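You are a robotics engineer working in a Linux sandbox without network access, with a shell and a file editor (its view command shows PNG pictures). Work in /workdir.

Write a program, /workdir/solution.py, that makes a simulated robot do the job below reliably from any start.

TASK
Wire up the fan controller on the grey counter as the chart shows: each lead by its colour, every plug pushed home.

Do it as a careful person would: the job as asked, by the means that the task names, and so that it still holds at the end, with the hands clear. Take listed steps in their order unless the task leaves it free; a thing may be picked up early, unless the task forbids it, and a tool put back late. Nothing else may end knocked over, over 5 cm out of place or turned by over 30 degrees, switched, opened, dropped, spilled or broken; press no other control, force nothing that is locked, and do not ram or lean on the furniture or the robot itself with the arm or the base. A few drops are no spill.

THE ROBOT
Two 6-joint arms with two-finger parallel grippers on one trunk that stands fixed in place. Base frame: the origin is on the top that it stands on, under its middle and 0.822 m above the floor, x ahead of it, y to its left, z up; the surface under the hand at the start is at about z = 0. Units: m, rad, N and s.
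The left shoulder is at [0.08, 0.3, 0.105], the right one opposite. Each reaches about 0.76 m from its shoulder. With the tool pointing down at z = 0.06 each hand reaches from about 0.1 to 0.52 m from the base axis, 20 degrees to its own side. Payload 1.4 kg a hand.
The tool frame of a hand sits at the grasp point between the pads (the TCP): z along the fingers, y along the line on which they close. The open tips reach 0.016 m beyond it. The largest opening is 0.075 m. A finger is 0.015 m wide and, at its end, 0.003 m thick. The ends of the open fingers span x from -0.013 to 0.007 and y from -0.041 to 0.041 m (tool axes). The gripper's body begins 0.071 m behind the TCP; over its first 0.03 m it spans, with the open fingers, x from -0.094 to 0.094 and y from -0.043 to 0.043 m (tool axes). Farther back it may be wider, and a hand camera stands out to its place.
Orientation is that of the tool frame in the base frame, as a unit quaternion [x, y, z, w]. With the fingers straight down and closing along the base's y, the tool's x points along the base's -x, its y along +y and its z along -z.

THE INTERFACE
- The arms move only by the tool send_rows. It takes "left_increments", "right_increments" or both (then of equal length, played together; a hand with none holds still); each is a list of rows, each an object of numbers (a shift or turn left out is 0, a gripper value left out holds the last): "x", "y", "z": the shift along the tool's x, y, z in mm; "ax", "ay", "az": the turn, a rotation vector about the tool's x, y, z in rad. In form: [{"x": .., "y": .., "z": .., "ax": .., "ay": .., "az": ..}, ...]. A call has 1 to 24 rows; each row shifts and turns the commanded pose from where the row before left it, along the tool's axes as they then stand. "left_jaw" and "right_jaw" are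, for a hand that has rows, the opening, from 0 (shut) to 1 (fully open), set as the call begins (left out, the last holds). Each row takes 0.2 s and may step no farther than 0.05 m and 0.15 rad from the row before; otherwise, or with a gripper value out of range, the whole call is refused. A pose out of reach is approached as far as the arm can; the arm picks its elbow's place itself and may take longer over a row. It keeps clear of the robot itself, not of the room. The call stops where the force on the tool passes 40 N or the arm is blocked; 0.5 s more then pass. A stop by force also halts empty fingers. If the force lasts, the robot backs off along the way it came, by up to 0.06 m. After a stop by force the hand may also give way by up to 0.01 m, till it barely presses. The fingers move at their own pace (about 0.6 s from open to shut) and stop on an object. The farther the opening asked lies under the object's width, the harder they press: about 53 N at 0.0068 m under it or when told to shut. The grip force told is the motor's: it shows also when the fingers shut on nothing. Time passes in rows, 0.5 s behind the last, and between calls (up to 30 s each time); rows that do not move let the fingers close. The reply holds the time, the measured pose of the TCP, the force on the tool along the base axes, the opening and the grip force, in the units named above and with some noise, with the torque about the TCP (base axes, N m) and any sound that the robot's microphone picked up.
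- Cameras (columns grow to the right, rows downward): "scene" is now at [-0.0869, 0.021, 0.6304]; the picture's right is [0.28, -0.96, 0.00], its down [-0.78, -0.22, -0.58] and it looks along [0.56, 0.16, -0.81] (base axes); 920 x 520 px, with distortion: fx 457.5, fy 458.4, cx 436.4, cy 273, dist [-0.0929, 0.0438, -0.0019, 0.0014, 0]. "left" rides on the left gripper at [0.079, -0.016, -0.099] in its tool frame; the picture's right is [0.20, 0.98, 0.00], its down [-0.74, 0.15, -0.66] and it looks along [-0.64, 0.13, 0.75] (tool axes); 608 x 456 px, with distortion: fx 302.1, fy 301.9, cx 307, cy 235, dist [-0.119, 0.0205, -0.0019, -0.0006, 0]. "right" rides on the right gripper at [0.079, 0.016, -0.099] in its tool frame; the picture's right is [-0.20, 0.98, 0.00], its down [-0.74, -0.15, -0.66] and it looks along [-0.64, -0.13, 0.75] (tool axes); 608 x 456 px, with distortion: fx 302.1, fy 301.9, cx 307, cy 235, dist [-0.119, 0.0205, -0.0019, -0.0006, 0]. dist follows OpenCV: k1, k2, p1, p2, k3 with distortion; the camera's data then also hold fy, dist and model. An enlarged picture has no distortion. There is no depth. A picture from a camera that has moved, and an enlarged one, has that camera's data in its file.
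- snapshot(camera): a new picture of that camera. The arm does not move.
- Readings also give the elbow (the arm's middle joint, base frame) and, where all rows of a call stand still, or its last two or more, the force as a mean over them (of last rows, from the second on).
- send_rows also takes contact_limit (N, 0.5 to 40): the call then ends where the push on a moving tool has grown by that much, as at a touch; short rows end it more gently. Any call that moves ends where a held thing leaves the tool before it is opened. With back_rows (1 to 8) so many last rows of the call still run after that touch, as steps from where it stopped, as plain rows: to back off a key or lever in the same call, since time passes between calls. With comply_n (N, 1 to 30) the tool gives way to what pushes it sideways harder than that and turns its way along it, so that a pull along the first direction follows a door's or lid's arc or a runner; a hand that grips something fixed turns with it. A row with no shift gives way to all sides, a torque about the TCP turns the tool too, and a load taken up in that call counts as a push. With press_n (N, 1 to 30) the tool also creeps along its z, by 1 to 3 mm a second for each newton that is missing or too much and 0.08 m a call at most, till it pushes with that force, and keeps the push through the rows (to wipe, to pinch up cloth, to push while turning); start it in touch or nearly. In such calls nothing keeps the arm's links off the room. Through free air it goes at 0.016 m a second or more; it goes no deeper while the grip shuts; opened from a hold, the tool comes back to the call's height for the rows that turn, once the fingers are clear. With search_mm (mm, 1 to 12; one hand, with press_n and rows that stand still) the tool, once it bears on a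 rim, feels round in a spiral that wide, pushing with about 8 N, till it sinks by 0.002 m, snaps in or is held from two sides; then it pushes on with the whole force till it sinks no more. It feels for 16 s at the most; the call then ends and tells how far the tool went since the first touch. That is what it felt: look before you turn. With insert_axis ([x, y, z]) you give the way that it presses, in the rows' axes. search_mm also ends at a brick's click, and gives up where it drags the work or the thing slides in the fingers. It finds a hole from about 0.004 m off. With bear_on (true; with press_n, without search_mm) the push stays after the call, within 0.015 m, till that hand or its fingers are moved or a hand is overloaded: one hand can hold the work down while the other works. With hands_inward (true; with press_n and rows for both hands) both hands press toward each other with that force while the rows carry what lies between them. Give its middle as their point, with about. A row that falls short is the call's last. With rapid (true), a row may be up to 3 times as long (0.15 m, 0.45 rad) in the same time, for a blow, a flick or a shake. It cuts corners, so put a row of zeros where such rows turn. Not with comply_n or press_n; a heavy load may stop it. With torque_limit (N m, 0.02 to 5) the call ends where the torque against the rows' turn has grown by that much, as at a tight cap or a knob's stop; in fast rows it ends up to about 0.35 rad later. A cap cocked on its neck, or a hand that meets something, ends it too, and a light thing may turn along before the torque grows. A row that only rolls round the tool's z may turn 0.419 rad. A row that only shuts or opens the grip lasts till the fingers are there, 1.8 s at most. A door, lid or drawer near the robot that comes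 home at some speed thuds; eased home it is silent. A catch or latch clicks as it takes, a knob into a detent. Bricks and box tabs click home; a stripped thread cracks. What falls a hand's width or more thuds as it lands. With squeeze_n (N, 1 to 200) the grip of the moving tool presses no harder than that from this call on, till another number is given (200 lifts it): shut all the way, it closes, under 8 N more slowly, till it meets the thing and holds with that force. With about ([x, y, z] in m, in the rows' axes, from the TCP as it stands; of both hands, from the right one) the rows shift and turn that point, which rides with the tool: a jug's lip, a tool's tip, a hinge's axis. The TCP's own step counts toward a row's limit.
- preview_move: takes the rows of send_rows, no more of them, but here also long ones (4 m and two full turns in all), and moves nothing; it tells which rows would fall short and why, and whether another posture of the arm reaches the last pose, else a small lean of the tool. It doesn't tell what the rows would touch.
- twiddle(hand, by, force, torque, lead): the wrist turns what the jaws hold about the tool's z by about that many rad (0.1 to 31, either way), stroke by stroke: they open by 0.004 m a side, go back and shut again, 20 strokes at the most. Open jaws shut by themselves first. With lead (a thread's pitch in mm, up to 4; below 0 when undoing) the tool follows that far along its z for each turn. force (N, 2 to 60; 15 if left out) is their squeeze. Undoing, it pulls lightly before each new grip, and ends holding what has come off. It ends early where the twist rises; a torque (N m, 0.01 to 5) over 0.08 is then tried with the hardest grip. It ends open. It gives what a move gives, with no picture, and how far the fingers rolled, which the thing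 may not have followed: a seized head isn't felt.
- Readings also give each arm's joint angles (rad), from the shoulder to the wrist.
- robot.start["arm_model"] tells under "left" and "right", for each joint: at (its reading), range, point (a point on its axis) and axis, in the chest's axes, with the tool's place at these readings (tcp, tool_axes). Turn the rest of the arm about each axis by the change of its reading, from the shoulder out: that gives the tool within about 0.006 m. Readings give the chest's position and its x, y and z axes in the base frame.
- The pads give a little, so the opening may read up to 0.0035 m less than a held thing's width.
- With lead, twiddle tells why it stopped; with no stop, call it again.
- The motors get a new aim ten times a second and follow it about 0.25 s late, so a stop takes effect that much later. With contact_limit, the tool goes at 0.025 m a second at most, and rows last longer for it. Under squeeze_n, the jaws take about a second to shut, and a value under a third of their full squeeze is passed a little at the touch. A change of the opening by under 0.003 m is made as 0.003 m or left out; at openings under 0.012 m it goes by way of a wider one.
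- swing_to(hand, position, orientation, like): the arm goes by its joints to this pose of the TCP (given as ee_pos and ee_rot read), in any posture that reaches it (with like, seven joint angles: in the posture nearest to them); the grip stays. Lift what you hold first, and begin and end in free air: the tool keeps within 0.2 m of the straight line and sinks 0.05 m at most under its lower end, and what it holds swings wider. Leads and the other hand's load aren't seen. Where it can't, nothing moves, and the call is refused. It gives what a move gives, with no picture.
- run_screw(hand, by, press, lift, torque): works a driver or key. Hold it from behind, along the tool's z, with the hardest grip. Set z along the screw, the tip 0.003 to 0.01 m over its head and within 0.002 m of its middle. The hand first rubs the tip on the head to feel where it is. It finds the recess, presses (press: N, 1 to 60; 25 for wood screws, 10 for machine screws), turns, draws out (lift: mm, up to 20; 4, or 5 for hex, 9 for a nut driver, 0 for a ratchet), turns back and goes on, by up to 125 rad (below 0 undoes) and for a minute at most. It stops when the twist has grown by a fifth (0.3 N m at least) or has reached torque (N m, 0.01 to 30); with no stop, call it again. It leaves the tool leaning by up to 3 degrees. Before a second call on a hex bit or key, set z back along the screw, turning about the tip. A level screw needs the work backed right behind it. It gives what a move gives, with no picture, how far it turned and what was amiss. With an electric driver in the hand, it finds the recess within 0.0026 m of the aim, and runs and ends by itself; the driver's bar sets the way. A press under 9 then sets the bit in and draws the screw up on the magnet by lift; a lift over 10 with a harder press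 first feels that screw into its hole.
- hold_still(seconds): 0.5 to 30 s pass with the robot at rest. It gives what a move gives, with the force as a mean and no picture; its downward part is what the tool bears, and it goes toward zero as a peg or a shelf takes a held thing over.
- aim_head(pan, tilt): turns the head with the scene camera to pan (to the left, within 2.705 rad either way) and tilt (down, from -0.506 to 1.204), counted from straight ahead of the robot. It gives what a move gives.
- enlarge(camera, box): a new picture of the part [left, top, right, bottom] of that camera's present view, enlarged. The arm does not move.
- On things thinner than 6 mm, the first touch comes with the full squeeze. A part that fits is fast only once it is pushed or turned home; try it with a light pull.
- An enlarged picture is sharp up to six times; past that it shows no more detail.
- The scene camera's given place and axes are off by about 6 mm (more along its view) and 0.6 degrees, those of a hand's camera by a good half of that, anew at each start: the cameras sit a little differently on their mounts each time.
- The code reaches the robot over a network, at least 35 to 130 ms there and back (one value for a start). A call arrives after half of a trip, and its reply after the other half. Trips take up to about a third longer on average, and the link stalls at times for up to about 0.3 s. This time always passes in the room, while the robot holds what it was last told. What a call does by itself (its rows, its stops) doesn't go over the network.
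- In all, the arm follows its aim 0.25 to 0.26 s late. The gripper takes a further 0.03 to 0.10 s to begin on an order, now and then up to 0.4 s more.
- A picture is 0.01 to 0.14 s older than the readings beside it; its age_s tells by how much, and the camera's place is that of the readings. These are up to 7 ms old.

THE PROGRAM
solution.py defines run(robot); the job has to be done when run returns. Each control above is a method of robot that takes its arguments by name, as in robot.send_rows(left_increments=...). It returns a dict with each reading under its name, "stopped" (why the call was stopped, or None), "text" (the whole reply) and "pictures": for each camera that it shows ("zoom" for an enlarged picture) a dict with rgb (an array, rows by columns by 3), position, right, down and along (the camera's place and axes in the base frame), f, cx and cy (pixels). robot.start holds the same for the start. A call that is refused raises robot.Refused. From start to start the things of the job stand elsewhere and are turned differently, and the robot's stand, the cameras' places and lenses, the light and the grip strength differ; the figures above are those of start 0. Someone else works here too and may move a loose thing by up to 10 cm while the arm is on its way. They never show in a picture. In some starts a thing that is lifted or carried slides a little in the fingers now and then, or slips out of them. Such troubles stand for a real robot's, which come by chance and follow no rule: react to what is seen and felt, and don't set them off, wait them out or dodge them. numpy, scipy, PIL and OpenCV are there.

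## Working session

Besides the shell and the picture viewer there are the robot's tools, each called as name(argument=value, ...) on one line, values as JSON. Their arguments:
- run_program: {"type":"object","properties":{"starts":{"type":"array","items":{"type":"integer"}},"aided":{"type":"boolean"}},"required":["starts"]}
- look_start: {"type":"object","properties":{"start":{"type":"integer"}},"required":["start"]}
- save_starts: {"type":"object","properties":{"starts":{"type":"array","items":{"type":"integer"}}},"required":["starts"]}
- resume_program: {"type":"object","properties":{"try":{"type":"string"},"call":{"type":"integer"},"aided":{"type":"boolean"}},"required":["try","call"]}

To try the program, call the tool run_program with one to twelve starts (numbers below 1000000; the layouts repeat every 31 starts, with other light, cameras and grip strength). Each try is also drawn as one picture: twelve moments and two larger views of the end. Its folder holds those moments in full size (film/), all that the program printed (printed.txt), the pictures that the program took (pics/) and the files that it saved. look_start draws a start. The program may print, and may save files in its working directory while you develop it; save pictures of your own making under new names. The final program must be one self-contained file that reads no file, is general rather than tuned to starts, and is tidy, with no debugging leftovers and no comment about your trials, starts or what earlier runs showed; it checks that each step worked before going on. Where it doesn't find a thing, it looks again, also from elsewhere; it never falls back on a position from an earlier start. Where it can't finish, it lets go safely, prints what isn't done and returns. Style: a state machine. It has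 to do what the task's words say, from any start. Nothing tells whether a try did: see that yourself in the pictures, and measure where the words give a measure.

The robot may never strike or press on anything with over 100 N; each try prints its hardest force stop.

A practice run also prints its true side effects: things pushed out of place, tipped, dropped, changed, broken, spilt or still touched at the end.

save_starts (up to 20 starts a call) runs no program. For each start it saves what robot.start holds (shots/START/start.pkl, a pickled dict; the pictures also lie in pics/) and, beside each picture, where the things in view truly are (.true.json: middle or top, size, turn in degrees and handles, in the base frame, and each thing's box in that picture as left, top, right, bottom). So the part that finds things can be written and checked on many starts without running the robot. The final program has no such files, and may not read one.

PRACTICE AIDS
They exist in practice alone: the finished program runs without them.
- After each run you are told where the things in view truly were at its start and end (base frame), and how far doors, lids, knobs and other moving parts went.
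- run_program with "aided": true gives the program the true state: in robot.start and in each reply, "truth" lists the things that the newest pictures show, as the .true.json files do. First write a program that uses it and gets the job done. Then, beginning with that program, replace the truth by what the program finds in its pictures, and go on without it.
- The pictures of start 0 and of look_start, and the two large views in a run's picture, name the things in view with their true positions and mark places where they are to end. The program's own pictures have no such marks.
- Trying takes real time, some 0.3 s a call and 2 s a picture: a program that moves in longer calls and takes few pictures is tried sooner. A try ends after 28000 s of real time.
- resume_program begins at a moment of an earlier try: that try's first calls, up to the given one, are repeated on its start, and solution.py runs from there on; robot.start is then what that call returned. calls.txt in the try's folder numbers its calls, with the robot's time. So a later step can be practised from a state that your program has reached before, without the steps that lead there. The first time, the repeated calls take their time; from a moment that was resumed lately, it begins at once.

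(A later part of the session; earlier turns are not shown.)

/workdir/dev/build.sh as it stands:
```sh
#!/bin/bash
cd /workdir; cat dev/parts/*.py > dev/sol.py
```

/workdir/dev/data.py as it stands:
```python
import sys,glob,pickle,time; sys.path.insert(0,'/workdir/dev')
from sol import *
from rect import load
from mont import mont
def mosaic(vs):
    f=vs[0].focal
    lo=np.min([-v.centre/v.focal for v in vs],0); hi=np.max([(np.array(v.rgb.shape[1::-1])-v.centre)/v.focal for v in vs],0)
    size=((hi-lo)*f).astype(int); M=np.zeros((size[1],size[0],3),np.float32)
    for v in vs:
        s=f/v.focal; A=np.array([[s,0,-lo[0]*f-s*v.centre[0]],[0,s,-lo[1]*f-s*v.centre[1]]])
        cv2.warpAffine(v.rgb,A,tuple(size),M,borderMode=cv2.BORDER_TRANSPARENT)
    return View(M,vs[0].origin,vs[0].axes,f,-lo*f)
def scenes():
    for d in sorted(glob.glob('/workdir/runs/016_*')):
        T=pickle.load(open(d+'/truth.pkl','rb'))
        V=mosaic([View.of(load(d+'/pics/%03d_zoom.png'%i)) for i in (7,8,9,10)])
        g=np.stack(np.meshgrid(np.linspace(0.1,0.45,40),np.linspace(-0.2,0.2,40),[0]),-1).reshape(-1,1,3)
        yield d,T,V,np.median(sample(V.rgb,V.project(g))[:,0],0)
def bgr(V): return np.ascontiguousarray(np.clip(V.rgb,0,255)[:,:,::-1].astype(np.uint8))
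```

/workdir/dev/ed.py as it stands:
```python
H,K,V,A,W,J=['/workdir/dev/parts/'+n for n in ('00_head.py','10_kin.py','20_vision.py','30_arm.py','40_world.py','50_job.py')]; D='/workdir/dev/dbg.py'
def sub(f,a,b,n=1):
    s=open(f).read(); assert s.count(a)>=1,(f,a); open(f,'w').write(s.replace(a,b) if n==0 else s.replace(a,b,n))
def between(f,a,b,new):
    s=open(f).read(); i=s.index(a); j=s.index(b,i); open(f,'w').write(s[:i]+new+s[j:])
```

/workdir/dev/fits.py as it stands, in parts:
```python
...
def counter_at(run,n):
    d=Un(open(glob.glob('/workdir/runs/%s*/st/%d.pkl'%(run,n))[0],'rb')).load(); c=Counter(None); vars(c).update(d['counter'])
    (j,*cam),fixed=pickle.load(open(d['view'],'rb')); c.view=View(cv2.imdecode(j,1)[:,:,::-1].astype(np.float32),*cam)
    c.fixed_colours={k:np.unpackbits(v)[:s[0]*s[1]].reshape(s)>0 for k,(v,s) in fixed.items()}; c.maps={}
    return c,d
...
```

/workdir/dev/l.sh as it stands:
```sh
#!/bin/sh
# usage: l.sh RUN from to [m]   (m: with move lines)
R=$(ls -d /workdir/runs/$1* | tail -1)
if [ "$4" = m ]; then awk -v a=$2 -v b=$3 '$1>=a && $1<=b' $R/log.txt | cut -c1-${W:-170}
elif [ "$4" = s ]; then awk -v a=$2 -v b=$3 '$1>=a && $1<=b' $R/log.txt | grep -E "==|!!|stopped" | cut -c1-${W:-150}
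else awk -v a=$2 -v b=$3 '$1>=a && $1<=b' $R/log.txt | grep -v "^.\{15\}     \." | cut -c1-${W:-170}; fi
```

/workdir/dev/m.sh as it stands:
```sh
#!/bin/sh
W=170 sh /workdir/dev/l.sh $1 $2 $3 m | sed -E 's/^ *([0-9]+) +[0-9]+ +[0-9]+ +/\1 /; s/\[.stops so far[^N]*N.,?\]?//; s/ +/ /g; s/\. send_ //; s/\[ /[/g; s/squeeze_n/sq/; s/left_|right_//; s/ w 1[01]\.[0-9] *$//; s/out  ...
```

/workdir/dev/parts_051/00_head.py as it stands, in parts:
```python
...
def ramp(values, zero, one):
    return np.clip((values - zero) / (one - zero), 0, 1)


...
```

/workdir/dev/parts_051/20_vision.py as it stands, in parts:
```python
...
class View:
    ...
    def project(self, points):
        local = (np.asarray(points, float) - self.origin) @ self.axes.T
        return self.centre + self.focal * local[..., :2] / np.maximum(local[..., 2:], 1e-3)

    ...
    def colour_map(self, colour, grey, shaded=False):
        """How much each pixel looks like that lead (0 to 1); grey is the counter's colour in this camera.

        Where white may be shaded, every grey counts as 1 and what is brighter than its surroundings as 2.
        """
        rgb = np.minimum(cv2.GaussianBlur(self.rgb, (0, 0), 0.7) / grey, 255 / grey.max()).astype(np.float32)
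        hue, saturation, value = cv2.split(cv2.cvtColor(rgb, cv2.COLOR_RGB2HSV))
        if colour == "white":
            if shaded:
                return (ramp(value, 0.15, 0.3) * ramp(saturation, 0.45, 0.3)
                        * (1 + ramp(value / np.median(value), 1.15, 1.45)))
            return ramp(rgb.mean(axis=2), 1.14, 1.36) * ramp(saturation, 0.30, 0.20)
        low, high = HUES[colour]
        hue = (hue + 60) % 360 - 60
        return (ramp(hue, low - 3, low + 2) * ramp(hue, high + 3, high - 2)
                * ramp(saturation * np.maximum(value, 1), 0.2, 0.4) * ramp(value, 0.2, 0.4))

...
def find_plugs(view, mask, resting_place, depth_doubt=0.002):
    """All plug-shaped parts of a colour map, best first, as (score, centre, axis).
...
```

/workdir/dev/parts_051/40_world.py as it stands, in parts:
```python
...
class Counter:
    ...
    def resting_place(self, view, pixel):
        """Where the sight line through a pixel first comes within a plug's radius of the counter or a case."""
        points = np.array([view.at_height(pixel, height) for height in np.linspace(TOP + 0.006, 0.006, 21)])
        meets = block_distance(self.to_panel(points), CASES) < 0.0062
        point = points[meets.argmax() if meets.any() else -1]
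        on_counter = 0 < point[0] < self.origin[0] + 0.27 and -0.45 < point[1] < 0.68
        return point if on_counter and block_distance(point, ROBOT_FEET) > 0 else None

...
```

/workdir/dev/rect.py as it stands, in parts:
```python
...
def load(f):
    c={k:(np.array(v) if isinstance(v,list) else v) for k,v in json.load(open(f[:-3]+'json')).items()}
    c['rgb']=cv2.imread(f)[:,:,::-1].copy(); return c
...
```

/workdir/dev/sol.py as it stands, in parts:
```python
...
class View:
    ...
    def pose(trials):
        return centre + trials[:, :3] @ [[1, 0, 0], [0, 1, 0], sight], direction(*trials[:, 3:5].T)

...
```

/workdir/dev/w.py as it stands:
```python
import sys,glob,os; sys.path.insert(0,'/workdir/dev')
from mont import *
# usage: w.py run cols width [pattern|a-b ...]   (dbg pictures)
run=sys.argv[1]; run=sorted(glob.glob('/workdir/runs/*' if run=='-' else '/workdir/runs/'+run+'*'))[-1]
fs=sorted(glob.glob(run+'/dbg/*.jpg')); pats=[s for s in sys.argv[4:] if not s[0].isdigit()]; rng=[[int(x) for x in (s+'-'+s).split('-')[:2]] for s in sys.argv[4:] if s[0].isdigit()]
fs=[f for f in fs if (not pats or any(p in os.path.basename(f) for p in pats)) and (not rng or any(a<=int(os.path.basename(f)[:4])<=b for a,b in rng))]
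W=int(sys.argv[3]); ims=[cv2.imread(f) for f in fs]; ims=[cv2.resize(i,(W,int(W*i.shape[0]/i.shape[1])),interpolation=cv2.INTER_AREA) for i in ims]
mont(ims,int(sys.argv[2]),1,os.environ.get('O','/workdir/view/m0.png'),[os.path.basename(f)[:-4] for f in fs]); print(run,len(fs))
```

```bash
cd /workdir && sed -n '128,207p;224,330p' dev/parts/20_vision.py; cat > /tmp/w1.py <<'E'
import sys; sys.path.insert(0,'/workdir/dev')
from fits import *
c,d=counter_at('051_start3',413)
print(c.grey); m=c.view.colour_map('white',c.grey); mm_=c.colour_map('white')
p=np.array([0.448,-0.066,0.006]); u=c.view.project(p).astype(int); print(u,c.view.rgb[u[1],u[0]])
s=np.s_[u[1]-100:u[1]+100,u[0]-130:u[0]+130]
cv2.imwrite('/workdir/view/m0.png',cv2.resize(np.hstack([bgr(c.view)[s]]+[np.dstack([x[s]*255]*3).astype(np.uint8) for x in (m,mm_)]),None,fx=2,fy=2))
print([(round(o,2),np.round(ce*1000)) for o,ce,ax in find_plugs(c.view,mm_,lambda px:c.resting_place(c.view,px))])
E
python /tmp/w1.py
```

```text
# --------------------------------------------------------------------------- plugs in pictures

def facing_frame(view, centres, axes):
    """Unit vectors across a plug: one sideways in the picture, one toward the camera."""
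    side = unit(np.cross(axes, view.origin - centres))
    return side, np.cross(side, axes)


def outline_score(view, mask, centres, axes, gap):
    """How well plug bodies (axes point to the pin) fill a colour map, with gap metres of play."""
    side, toward = facing_frame(view, centres, axes)
    slant = np.sum(axes * unit(view.origin - centres), axis=1)[:, None]
    stretch = 1 / np.sqrt(np.maximum(1 - slant ** 2, 0.15))
    along, cap = np.linspace(-1, 1, 6) * (BODY / 2 - 0.002), np.array([-0.7, 0, 0.7])

    def colour(lengthwise, across, depth=0.0):
        lengthwise, across, depth = (np.broadcast_to(part, np.broadcast(lengthwise, across, depth, slant).shape)
                                     for part in (lengthwise, across, depth))
        points = (centres[:, None] + lengthwise[..., None] * axes[:, None]
                  + across[..., None] * side[:, None] + depth[..., None] * toward[:, None])
        return sample(mask, view.project(points)).mean(axis=1)

    def end(sign, shift):
        bulge = -sign * np.sign(slant) * np.sqrt(1 - cap ** 2) * RADIUS
        return sign * (BODY / 2 + shift * stretch), cap * RADIUS, bulge

    flanks = [colour(along, sign * (RADIUS - gap)) - colour(along, sign * (RADIUS + gap)) for sign in (1, -1)]
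    front = colour(*end(1, -gap)) - colour(*end(1, gap))
    shoulders = colour(*end(-1, -gap)) - sum(colour(-BODY / 2 - (gap + 0.002) * stretch, sign * (RADIUS + 0.0003))
                                             for sign in (1, -1)) / 2
    tail = colour(-BODY / 2 - np.array([0.004, 0.008, 0.012, 0.016]), 0.0)
    nose = colour(BODY / 2 + RADIUS * abs(slant) * stretch + np.array([0.004, 0.008]), 0.0)
    return (1.5 * sum(flanks) + 1.5 * front + shoulders + 1.5 * tail + colour(along, 0.0) - 0.7 * nose) / 8


def find_plugs(view, mask, resting_place, depth_doubt=0.002):
    """All plug-shaped parts of a colour map, best first, as (score, centre, axis).

    resting_place(pixel) tells where a plug seen at that pixel would lie.
    """
    thickness = cv2.distanceTransform((mask > 0.4).astype(np.uint8), cv2.DIST_L2, 5)
    smooth = cv2.GaussianBlur(thickness, (0, 0), 1.5)
    rows, columns = np.nonzero((smooth >= cv2.dilate(smooth, np.ones((5, 5), np.uint8))) & (thickness > 2))
    seeds = []
    for index in np.argsort(-thickness[rows, columns]):
        place = resting_place(np.array([columns[index], rows[index]]))
        if place is None or not 0.0031 < thickness[rows[index], columns[index]] / view.scale(place) < 0.011:
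            continue
        if len(seeds) < 40 and all(norm(place - other) > 0.009 for other in seeds):
            seeds.append(place)
    heading, rise, shift = (grid.ravel() for grid in np.meshgrid(
        np.radians(np.arange(0, 360, 10)), [0, -0.6, -1.1], np.linspace(-0.009, 0.009, 7)))
    found = []
    for seed in seeds:
        axes = direction(heading, rise)
        centres = seed + shift[:, None] * axes
        scores = outline_score(view, mask, centres, axes, 0.002) + 0.05 * rise
        best = scores.argmax()
        if scores[best] < 0.45:
            continue
        basis = np.vstack([view.axes[:2], unit(seed - view.origin)])

        def score(trials, gap):
            return (outline_score(view, mask, centres[best] + trials[:, :3] @ basis, direction(*trials[:, 3:].T), gap)
                    - 0.01 * (trials[:, 2] / depth_doubt) ** 2 - 0.08 * abs(trials[:, 4]))

        pose = [0, 0, 0, heading[best], rise[best]]
        pose, _ = climb(lambda t: score(t, 0.0014), pose, [0.002, 0.002, depth_doubt, 0.12, 0.2], 6, 100)
        value = score(pose[None], 0.0018)[0]
        pose, _ = climb(lambda t: score(t, 0.0007), pose, [0.0007, 0.0007, depth_doubt / 2, 0.04, 0.1], 6, 100)
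        found.append((value, centres[best] + pose[:3] @ basis, direction(*pose[3:])))
    found.sort(key=lambda plug: -plug[0])
    distinct = []
    for plug in found:
        if all(norm(view.project(plug[1]) - view.project(other[1])) > 0.0095 * view.scale(plug[1])
               for other in distinct):
            distinct.append(plug)
    return distinct


def ridge_points(view, fronts, axes, rolls, behind):
    """The picture's points of a plug's four nearest ridges, at these distances behind its front."""
    side, toward = facing_frame(view, fronts, axes)
    turns = (wrap(6 * rolls[:, None]) / 6 + np.arange(4) * np.pi / 3)[..., None]
    corners = fronts[:, None] + CORNER_RADIUS * (np.cos(turns) * side[:, None] + np.sin(turns) * toward[:, None])
    return [view.project(corners - length * axes[:, None]) for length in behind]


def line_support(edges, corners, count):
    """Mean edge strength along lines through corners."""
    return np.average(edge_support(edges, corners[:, :-1], corners[:, 1:], count), axis=1,
                      weights=norm(np.diff(corners, axis=1), axis=-1) + 1e-6)


def plug_edges(view, edges, colour, fronts, axes, rolls, bare):
    """How well a plug's sides (so far as they are bare), ridges, ends, pin and boot lie on edges, and none on its faces."""
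    front, near, farther, middle, back = ridge_points(view, fronts, axes, rolls, (0, 0.002, 0.0035, bare * BODY, BODY))
    sideways = facing_frame(view, fronts, axes)[0][:, None] * [[1], [-1]]
    root, tip, heel, tail = (view.project((fronts + along * axes)[:, None] + radius * sideways) for along, radius in (
        (0.3 * PIN_LENGTH[colour], PIN_RADIUS[colour]), (PIN_LENGTH[colour] - 0.002, PIN_RADIUS[colour]), *BOOT))

    def lengthwise(starts, ends):
        return edge_support(edges, starts, ends, 10).mean(axis=1)

    def crosswise(corners):
        return line_support(edges, corners, 6)

    return (2 * lengthwise(front[:, ::3], middle[:, ::3]) + 1.5 * lengthwise(front[:, 1:3], back[:, 1:3])
            + lengthwise(root, tip) + 2.5 * crosswise(front) + bare * (1.8 * crosswise(back) + lengthwise(heel, tail))
            - 1.2 * np.maximum(crosswise(near), crosswise(farther))) / (7 + 2.8 * bare)


def plug_ends(view, edges, colour, fronts, axes, rolls):
    """How well the pin's tapered tip and the body's chamfered rear lie on edges; they tell the foreshortening."""
    side, toward = (vectors[:, None] for vectors in facing_frame(view, fronts, axes))
    slant = np.sum(axes * unit(fronts - view.origin), axis=1)[:, None]

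    def circle(along, radius, turns):
        offsets = along[..., None] * axes[:, None] + radius[..., None] * (
            np.cos(turns)[..., None] * side + np.sin(turns)[..., None] * toward)
        return view.project(fronts[:, None] + offsets)

    outward, length, radius = np.radians(np.linspace(15, 165, 7)), PIN_LENGTH[colour], PIN_RADIUS[colour]
    sideways, forward = np.cos(outward), np.sin(outward)
    on_end = TAPER * np.sqrt(1 - slant ** 2) * forward > (1 - TIP_SHARE) * radius * np.hypot(sideways, forward * slant)
    tip = circle(length - TAPER * ~on_end, radius * np.where(on_end, TIP_SHARE, 1), np.arctan2(forward * slant, sideways))
    turns = np.radians(np.linspace(55, 125, 7))
    hexagon = CORNER_RADIUS * np.cos(np.pi / 6) / np.cos((turns - rolls[:, None]) % (np.pi / 3) - np.pi / 6)
    rear = [circle(np.array(-BODY - cut), hexagon - cut, turns) for cut in (0, CHAMFER)]
    return 0.4 * line_support(edges, tip, 3) + 0.3 * sum(line_support(edges, line, 3) for line in rear)


def plug_likeness(view, edges, mask, colour, fronts, axes, rolls, bare, gap=0.0012):
    """How well a plug fits a close picture: its edges, its colour, and how sharply that ends at its sides and front."""
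    side, toward = facing_frame(view, fronts, axes)
    slant = np.sign(np.sum(axes * (view.origin - fronts), axis=1))[:, None]
    along, across = np.tile([0.15, 0.45, 0.75], 2) * bare * BODY, np.repeat([1, -1], 3)
    cap = np.array([-0.8, -0.55, 0.55, 0.8])

    def tint(lengthwise, sideways, depth):
        points = (fronts[:, None] + lengthwise[:, None] * axes[:, None]
                  + sideways[:, None] * side[:, None] + depth[..., None] * toward[:, None])
        return sample(mask, view.project(points)).mean(axis=1)

    bulge = -slant * np.sqrt(1 - cap ** 2) * RADIUS
    sides = tint(-along, across * (RADIUS - gap), 0 * along) - tint(-along, across * (RADIUS + gap), 0 * along)
    front = tint(0 * cap - gap, cap * RADIUS, bulge) - tint(0 * cap + gap, cap * RADIUS, bulge)
    face = tint(-np.array([gap, gap, *along[:3]]), np.array([-0.2, 0.2, 0, 0, 0]) * RADIUS, np.full(5, RADIUS))
    shape = plug_edges(view, edges, colour, fronts, axes, rolls, bare)
    return shape + 0.4 * np.clip((sides + front) / 2, shape, 1) + 0.4 * np.minimum(face - 1, 0)


def fit_loose_plug(view, mask, colour, centre, axis, reach, turn, depth_doubt):
    """Centre, axis and score of the plug that lies within reach of centre and within a turn of axis."""
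    edges, sight = view.edge_map(), unit(centre - view.origin)
    coarse, wide = (widen(edges, size * view.scale(centre)) for size in (0.001, 0.0005))

    def pose(trials):
        return centre + trials[:, :3] @ [[1, 0, 0], [0, 1, 0], sight], direction(*trials[:, 3:5].T)

    def likeness(trials, edges):
        centres, axes = pose(trials)
        return plug_likeness(view, edges, mask, colour, centres + BODY / 2 * axes, axes, trials[:, 5], 1)

    def score(trials, edges):
        return (likeness(trials, edges) - 0.02 * (trials[:, 2] / depth_doubt) ** 2 - 0.15 * abs(trials[:, 4])
                - 2 * norm(trials[:, :2], axis=1))

    span = np.arange(-reach, reach, 0.0017)
    grid = lattice(span, span, [0], bearing(axis) + np.arange(-turn, turn + 0.01, 0.15), [0, -0.6], [0.25])
    grid = grid[(norm(grid[:, :2], axis=1) < reach) & (sample(mask, view.project(pose(grid)[0])) > 0.3)]
    if not len(grid):
        return centre, axis, 0
    by_edges, by_outline = np.hstack([(score(part, coarse), outline_score(view, mask, *pose(part), 0.002))
                                      for part in np.array_split(grid, 1 + len(grid) // 4000)])
    fits = []
    for weight in (1, 0) * 4:
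        trial = grid[(by_edges + weight * by_outline).argmax()]
        by_edges[norm((grid - trial) * [1, 1, 0, 0.01, 0.006, 0], axis=1) < 0.004] = -9
        trial, _ = climb(lambda t: score(t, wide), trial, [0.001, 0.001, depth_doubt, 0.07, 0.2, 0.3], 8, 120)
        fits.append(climb(lambda t: score(t, edges), trial, [0.0003, 0.0003, depth_doubt / 3, 0.015, 0.07, 0.08], 8, 120))
        if fits[-1][1] > 0.85:
            break
    trial = max(fits, key=lambda fit: fit[1])[0][None]
    return *(part[0] for part in pose(trial)), likeness(trial, edges)[0]

Traceback (most recent call last):
  File "/tmp/w1.py", line 2, in <module>
    from fits import *
  File "/workdir/dev/fits.py", line 2, in <module>
    from data import *
  File "/workdir/dev/data.py", line 4, in <module>
    from mont import mont
  File "/workdir/dev/mont.py", line 2, in <module>
    run,pat,cols,w=sys.argv[1],sys.argv[2],int(sys.argv[3]),int(sys.argv[4]); a,b=(int(sys.argv[5]),int(sys.argv[6])) if len(sys.argv)>5 else (0,99999)
                   ~~~~~~~~^^^
IndexError: list index out of range
```

View /workdir/view/m0.png

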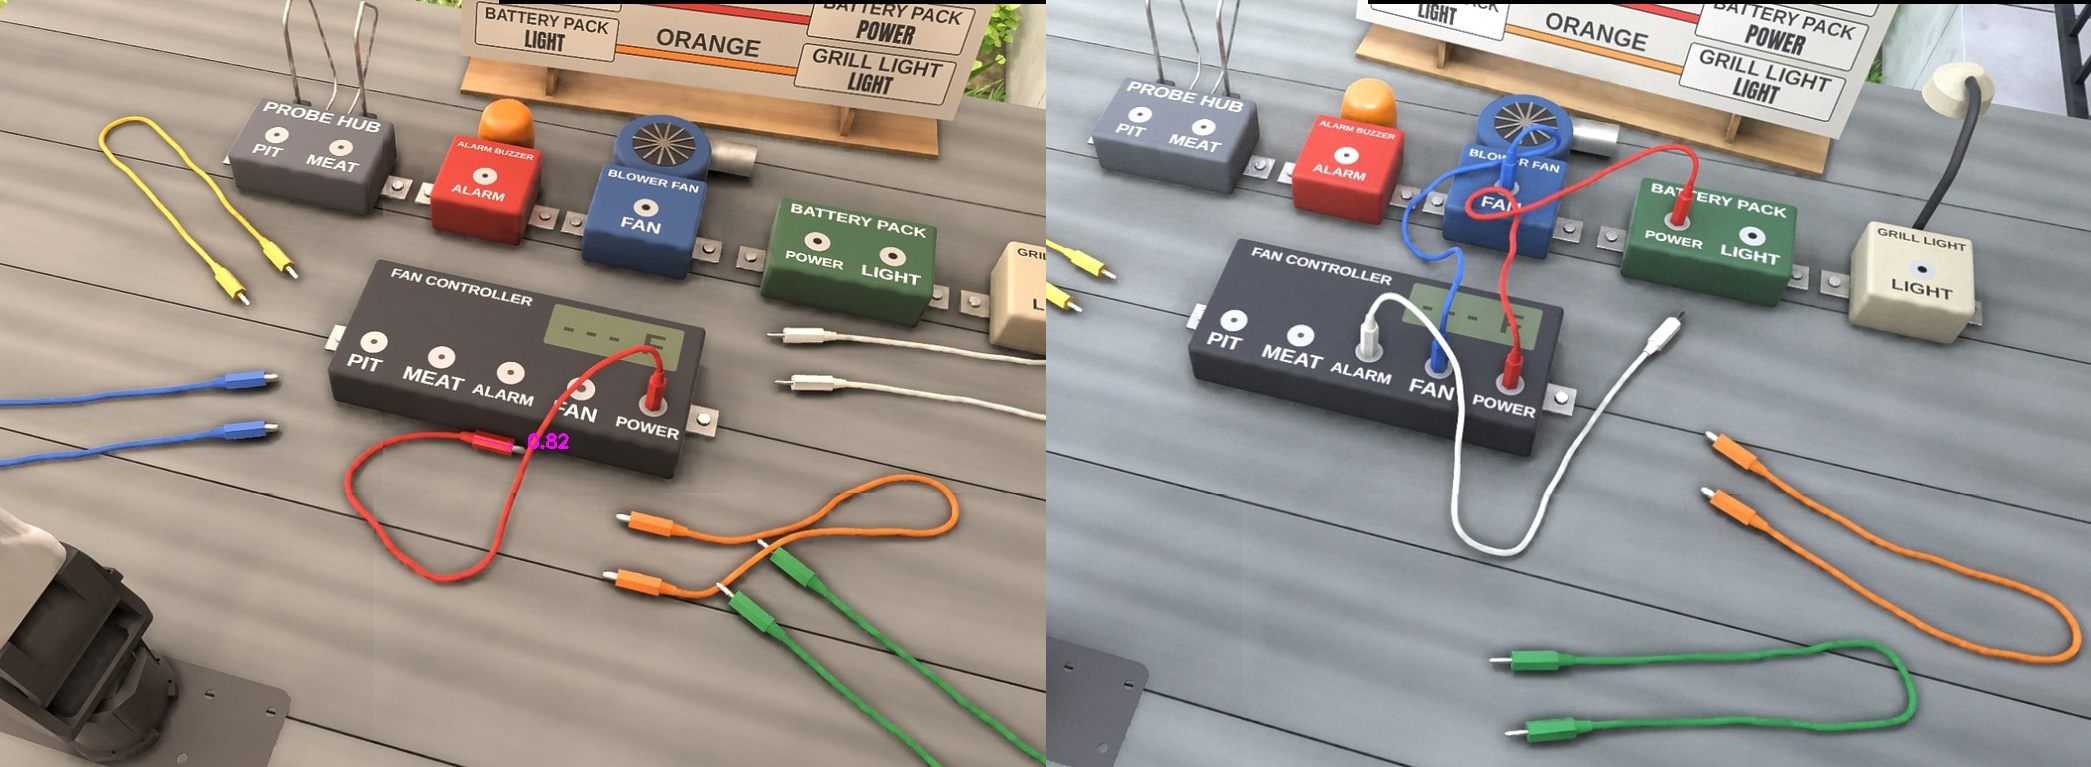

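```bash
cd /workdir && mv dev/mont.py dev/mo.py && cat > dev/mont.py <<'E'
import cv2,numpy as np
def mont(ims,cols=4,w=380,out='/workdir/view/m0.png',labels=None):
    ims=[cv2.imread(i) if isinstance(i,str) else i for i in ims]
    ims=[cv2.resize(im if im.ndim==3 else np.dstack([im]*3),(w,int(w*ims[0].shape[0]/ims[0].shape[1])),interpolation=cv2.INTER_AREA) for im in ims]
    for im,l in zip(ims,labels or []): cv2.putText(im,str(l),(3,14),0,0.5,(0,0,255),1)
    while len(ims)%cols: ims.append(np.zeros_like(ims[0]))
    cv2.imwrite(out,np.vstack([np.hstack(ims[i:i+cols]) for i in range(0,len(ims),cols)]))
E
grep -n "mont" dev/w.py; python /tmp/w1.py
```

```text
2:from mont import *
8:mont(ims,int(sys.argv[2]),1,os.environ.get('O','/workdir/view/m0.png'),[os.path.basename(f)[:-4] for f in fs]); print(run,len(fs))
[146.79 153.68 159.4 ]
[1226  333] [255. 255. 253.]
[]
```

View /workdir/view/m0.png

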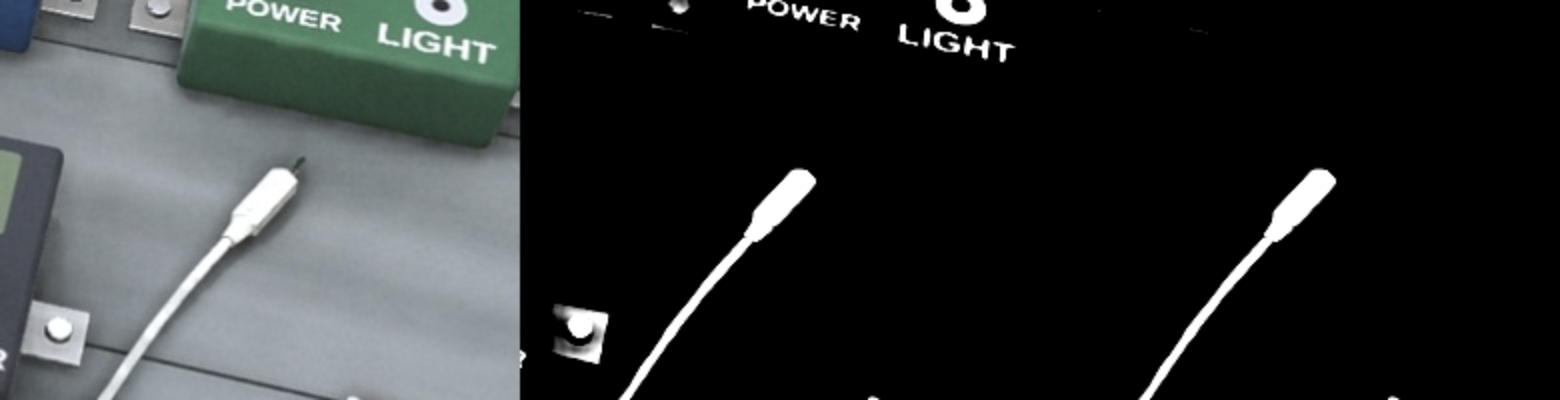

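```bash
cd /workdir && cat >> /tmp/w1.py <<'E'
cv2.imwrite('/workdir/view/m0.png',cv2.resize(np.hstack([bgr(c.view),np.dstack([mm_*255]*3).astype(np.uint8)]),None,fx=.4,fy=.4,interpolation=cv2.INTER_AREA))
E
python /tmp/w1.py; cat > dev/w.py <<'E'
import sys,os,glob; sys.path.insert(0,'/workdir/dev')
from mont import mont
run=sorted(glob.glob('/workdir/runs/%s*'%sys.argv[1]))[-1]; fs=sorted(glob.glob(run+'/dbg/*.jpg'))
for a in sys.argv[4:]:
    if a[0].isdigit():
        rs=[[int(v) for v in r.split('-')] for r in a.split(',')]; fs=[f for f in fs if any(r[0]<=int(os.path.basename(f)[:4])<=r[-1] for r in rs)]
    else: fs=[f for f in fs if any(k in os.path.basename(f) for k in a.split(','))]
mont(fs,int(sys.argv[2]),int(sys.argv[3]),labels=[os.path.basename(f)[:-4] for f in fs]); print(len(fs))
E
```

```text
[146.79 153.68 159.4 ]
[1226  333] [255. 255. 253.]
[]
```

View /workdir/view/m0.png

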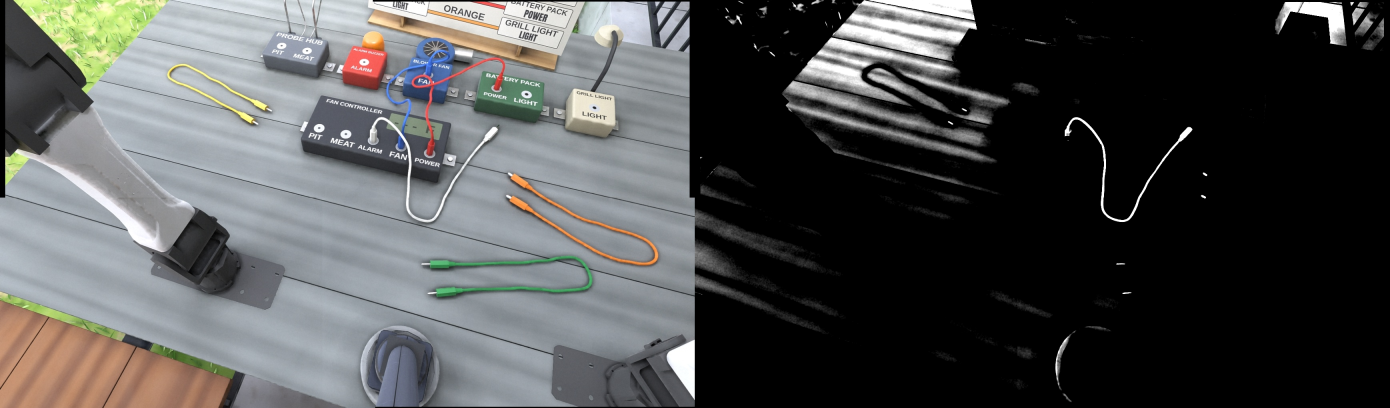

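```bash
cd /workdir && python - <<'E'
import sys; sys.path.insert(0,'dev')
from ed import *
sub(V,"""            return ramp(rgb.mean(axis=2), 1.14, 1.36) * ramp(saturation, 0.30, 0.20)
""","""            brightness = rgb.mean(axis=2)
            sheen = np.maximum(cv2.medianBlur(np.minimum(80 * brightness, 255).astype(np.uint8), 71) / np.float32(80), 1)
            return ramp(brightness / sheen, 1.13, 1.32) * ramp(saturation, 0.30, 0.20)
""")
sub(V,"len(seeds) < 40","len(seeds) < 120")
E
sh dev/build.sh; python /tmp/w1.py; python dev/w.py 051_start0 5 310 567-600,668-745 scene,find,held;  sh dev/m.sh 051_start0 567 590 | cut -c1-110;  sh dev/m.sh 051_start0 706 722 | cut -c1-110
```

```text
[146.79 153.68 159.4 ]
[1226  333] [255. 255. 253.]
[(np.float64(0.98), array([449., -67.,   6.])), (np.float64(0.76), array([365., 140.,  44.]))]
20
567 plugs white [(0.73, [469, 197, -2], 92, 60)]
567 == pick white buzzer ALARM left at [469. 197. -2.] cost 1.20 tilt -16 roll 0 flip 0 
568 l 24 {'jaw': 0.267} p [472.5 295.5 80. ] F [-1.9 0.9 -0.9] w 20.0 
569 l 5 {'jaw': 0.267} p [457.1 199.7 65.7] F [-0.8 0. 0.9] w 20.0 
570 seen (0.63, [482, 202, -1], 97, 0) rise 14 moved [19.3 16. -1. ]
570 seen (0.95, [460, 180, 5], -12, 0) rise 0 moved [-2.3 -5.9 4.7]
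570 == pick white buzzer ALARM left at [469. 197. -2.] cost 1.95 tilt -29 roll 0 flip 1 (array([325., 375., 6.
571 l 14 {'jaw': 0.267} p [425. 193.2 53.1] F [-0.3 0.4 0. ] w 20.0 
572 seen (0.69, [469, 176, 1], -5, 0) rise 1 moved [7. -10.4 0.7]
572 seen (0.7, [467, 176, 2], -5, 0) rise 1 moved [4.7 -10. 2. ]
573 l 7 {'jaw': 0.267} p [466.2 176.1 38.4] F [-0.4 0. 0.9] w 20.0 
574 seen (0.64, [472, 177, 2], 0, 0) rise -5 moved [4.6 0.8 -0.9]
574 seen (0.61, [471, 177, 0], 0, 0) rise 2 moved [3.7 0.7 -2.1]
575 l 4 {'jaw': 0.267} p [467.7 176.9 25.1] F [0.2 0.7 0.7] w 20.0 
576 l 1 p [467.8 176.8 20.6] F [-0.6 -0.5 0.5] w 20.0 
577 l 1 p [467.3 176.7 18.2] F [-3.4 0.3 8.5] w 19.9 
578 seen (0.39, [486, 175, 2], -18, 0) rise 19 moved [14.5 -2.4 0.3]
578 seen (0.4, [491, 183, 3], 33, 0) rise 3 moved [19.4 5.4 1.1]
579 l 4 {'jaw': 0.533} p [466.7 184.1 19. ] F [-2.7 2.5 9.5] w 39.6 
580 l 1 p [470.4 178.9 26.9] F [1.1 -0.1 -1.4] w 39.8 
581 l 3 {'jaw': 0.267} p [467.4 176.7 27.6] F [1.5 -0.6 0.8] w 19.9 
582 l 1 p [464.1 177.7 23.7] F [-0.7 0. -0.1] w 19.9 
583 l 1 p [464.8 177.8 22.5] F [-0.1 -0.2 -0.6] w 19.9 
584 l 1 p [464.4 177.7 18.7] F [-0.6 -0.2 1. ] w 19.9 
585 l 1 p [464.2 177.5 17.7] F [-3.4 0.6 12.9] w 19.8 
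586 seen (0.35, [482, 178, 2], -7, 0) rise 0 moved [10.5 1.2 0.1]
586 seen (0.44, [496, 175, 2], -33, 0) rise 0 moved [23.8 -2.1 1. ]
587 l 4 {'jaw': 0.533} p [463.8 184.1 18.3] F [-4.1 3.9 13.3] w 39.4 
588 l 1 p [467.7 178. 25.5] F [1.4 -0.7 -1.3] w 39.8 
589 l 3 {'jaw': 0.267} p [466.7 177.3 25.8] F [1.3 1.1 -0.7] w 19.8 
590 l 1 p [466.2 176.5 24.9] F [0.2 -0.2 -0.3] w 19.8 
706 l 2 p [411. 233.8 65.8] F [2. -0.5 0.2]
707 l 4 {'sq': 200, 'jaw': 0.0} p [410.9 233.8 65.6] F [1.2 -0.4 0.1]
708 l 1 p [414. 233.9 63.9] F [-0.6 0.7 -0.3]
709 l 4 p [409.4 233.9 95.1] F [0.9 0.6 -1. ]
710 held 0.92 [21.1 -5.3 -0.1] [26.4 -0.3 -28.5]
710 == stand white buzzer ALARM left
710 == carry white buzzer ALARM left
711 l 9 p [502.4 194.9 129.2] F [-2.2 0.5 -0.7]
712 l 6 p [493.2 195. 113.3] F [1.5 -0.7 0.3]
713 held 0.68 [21.6 -4.9 0.8] [27.8 0.9 14.6]
713 held 0.88 [18.9 -6.6 0.6] [53.3 0.1 -24.9]
713 ring 0.84 moved [-1.8 -0.8 0.1] to_hole [28.3 -0.2 -27.3] plug [25.8 -9. ]
714 held 0.98 [18.3 -5.6 0.3] [60.3 0.1 -27.3]
714 == aim white buzzer ALARM left
714 == stand white buzzer ALARM left
715 l 10 p [397.1 228.4 114. ] F [-0.1 0. -0.4]
716 l 4 p [399.5 235.5 99.5] F [0.1 -0.3 0. ]
717 l 1 p [399.1 235.8 95.2] F [-0.2 -0.8 1. ]
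718 l 1 p [399. 235.4 91.2] F [0.9 -1. 0.1]
719 l 1 p [398.9 235.7 87.6] F [-0.6 -0.7 0.5]
720 l 1 p [398.9 235.8 83.5] F [-0.3 -0.1 0.7]
721 l 1 p [398.7 235.8 80.2] F [0.6 -0.3 0.3]
722 l 1 p [399.6 235.5 78.1] F [-0.5 0. 9.2]
```

View /workdir/view/m0.png

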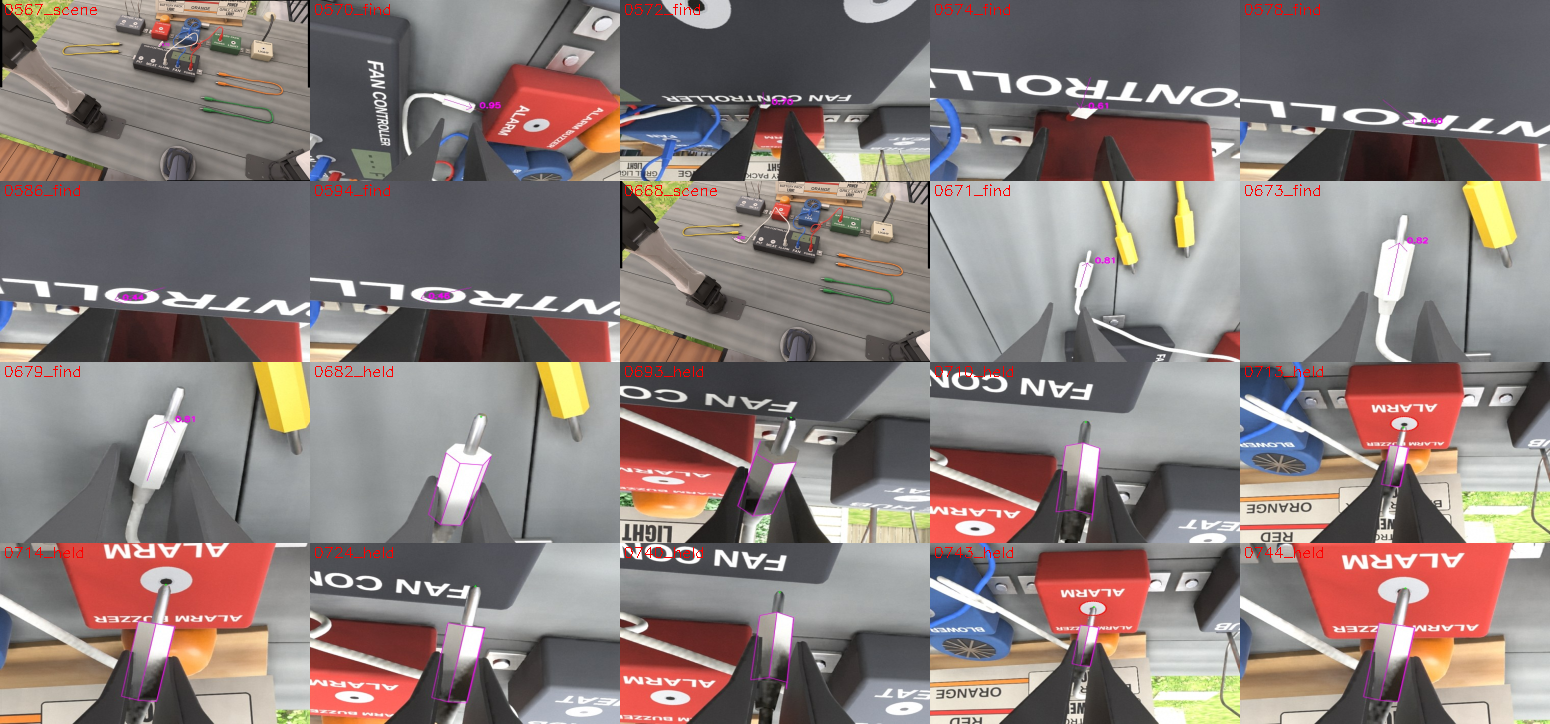

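```bash
cd /workdir && cat > /tmp/q9.py <<'E'
import sys,pickle,glob; sys.path.insert(0,'/workdir/dev')
import sol,numpy as np
out=[]
for run in sys.argv[1:]:
    ds=[pickle.load(open(f,'rb')) for f in sorted(glob.glob('/workdir/runs/%s*/st/[0-9]*.pkl'%run),key=lambda f:int(f.split('/')[-1][:-4]))]
    for d,e in zip(ds,ds[1:]):
        if d['state']=='swing':
            j=d['job']; top,inw,first,last=j['fixture']; h=e['job']['held']; lost=h.pose[3]==j['held'].pose[3]
            out.append((np.degrees(last),'%s:%d %s %d>%d>%s'%(run[-1],d['calls'],j['socket'][:3],np.degrees(j['held'].angle),round(np.degrees(last)),'LOST' if lost else '%+d'%round(np.degrees(h.angle-last)))))
print('; '.join(o[1] for o in sorted(out)))
E
python /tmp/q9.py 051_start0 051_start3 051_start5; sh dev/sum.sh 051_start5 | grep " blu " | head -8;  sh dev/m.sh 051_start0 436 455 | cut -c1-100
```

```text
0:1098 hub 55>17>+3; 0:226 con 57>17>+0; 0:440 con 101>17>LOST; 0:47 con 92>17>+13; 0:520 con 74>17>+3; 0:695 buz 102>17>+9; 0:726 buz 62>17>+8; 0:757 buz 59>17>+3; 0:838 con 92>17>-1; 0:916 hub 79>17>+11; 0:995 con 58>17>+3; 3:1055 hub 89>17>+16; 3:1430 buz 72>17>+2; 3:200 con 58>17>-1; 3:367 con 93>17>+9; 3:47 con 80>17>+6; 3:674 con 105>17>+10; 3:747 hub 69>17>+19; 3:828 con 82>17>+1; 3:997 hub 66>17>+7; 5:435 con 67>17>-2; 5:79 con 91>17>+9; 0:1192 bat 57>19>+11; 0:296 blo 62>19>+8; 5:506 blo 78>19>+0; 5:564 blo 65>19>-3; 5:641 blo 61>19>-1; 5:700 blo 72>19>LOST; 5:879 blo 86>19>-1; 0:1264 gri 65>22>+5; 3:272 blo 68>22>+7; 3:1173 bat 56>25>+6; 3:1260 gri 62>25>+1; 0:155 bat 91>33>+2; 3:125 bat 90>33>+0
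408 blu con.FAN L (293,313) c0.32 t32 18/-6/60 25/-11/14 c OK
481 blu blo.FAN L (272,287) c0.41 t13 18/-5/77 23/-6/19 c !place is out of reach
536 blu blo.FAN L (166,92) c0.41 t13 18/-3/63 18/-2/16 c !socket is out of reach with this
597 blu blo.FAN L (146,54) c0.32 t32 20/-7/59 23/-6/18 c !socket is out of reach with this
672 blu blo.FAN L (161,78) c0.76 t23 18/-6/66 !plug has left fingers
726 blu blo.FAN L (433,138) c1.07 t0 F ->(225,150)@-135 !plug is not where it was
741 blu blo.FAN L (433,134) c1.57 t-14 F ->(225,150)@-149 !plug is not where it was
750 blu blo.FAN L (475,213) c2.03 t23
436 l 1 p [423.6 163.8 66.8] F [-0.5 0.1 7.7]
437 l 2 p [422.8 164.5 73. ] F [-0.9 -0.5 -1.5]
438 held 1.03 [21.3 -0.2 0.1] [101.9 -0. 26. ]
439 l 5 p [453. 163.4 78.1] F [-1.4 -0.4 -0.6]
440 l 8 p [450. 166.9 36. ] F [0.5 -0.1 0.9]
440 == swing white controller ALARM left
441 l 3 p [443.1 166.5 33.9] F [1.7 -0.1 -0.2]
442 l 3 p [439.4 164.8 38.2] F [3.3 -1.2 -1. ]
443 l 3 p [438.3 164.5 40.1] F [4.4 -0.2 -1.6]
444 l 2 p [439. 164.9 39.9] F [-0.8 1.3 -0.6]
445 l 4 {'sq': 2, 'jaw': 0.0} p [439.4 166. 39.4] F [1.4 -1.7 1.6]
446 l 6 p [438.4 162.9 55. ] F [1.4 -0.1 0.9]
447 l 7 p [422.3 164.3 57.8] F [0.5 0.6 0.2]
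448 l 4 p [418.6 163.5 63.4] F [1.1 -0.3 0.2]
449 l 3 p [416.2 163.6 65.6] F [1. 1.1 -1.3]
450 l 3 p [413.4 163.7 67.1] F [2.4 -0.2 0.1]
451 l 2 p [396.7 167.6 62.9] F [-0.9 1.5 0.1] w 0.0 ['stopped in row 2 (left hand): the held thing l
452 l 4 {'sq': 200, 'jaw': 0.0} p [396.4 168. 62.9] F [0.5 0.2 0.5] w 0.0 
453 l 1 p [410.1 167.7 63.9] F [-1.5 0.7 -0.1] w 0.0 
454 l 4 p [411.5 166.7 96.1] F [0.6 0.3 -1.9] w 0.0 
454 !! Setback the plug has left the fingers
454 == recover white controller ALARM left
455 l 4 {'sq': 200, 'jaw': 0.267} p [409.8 166.9 97.3] F [0.6 -0.8 1.2] w 20.0 
```

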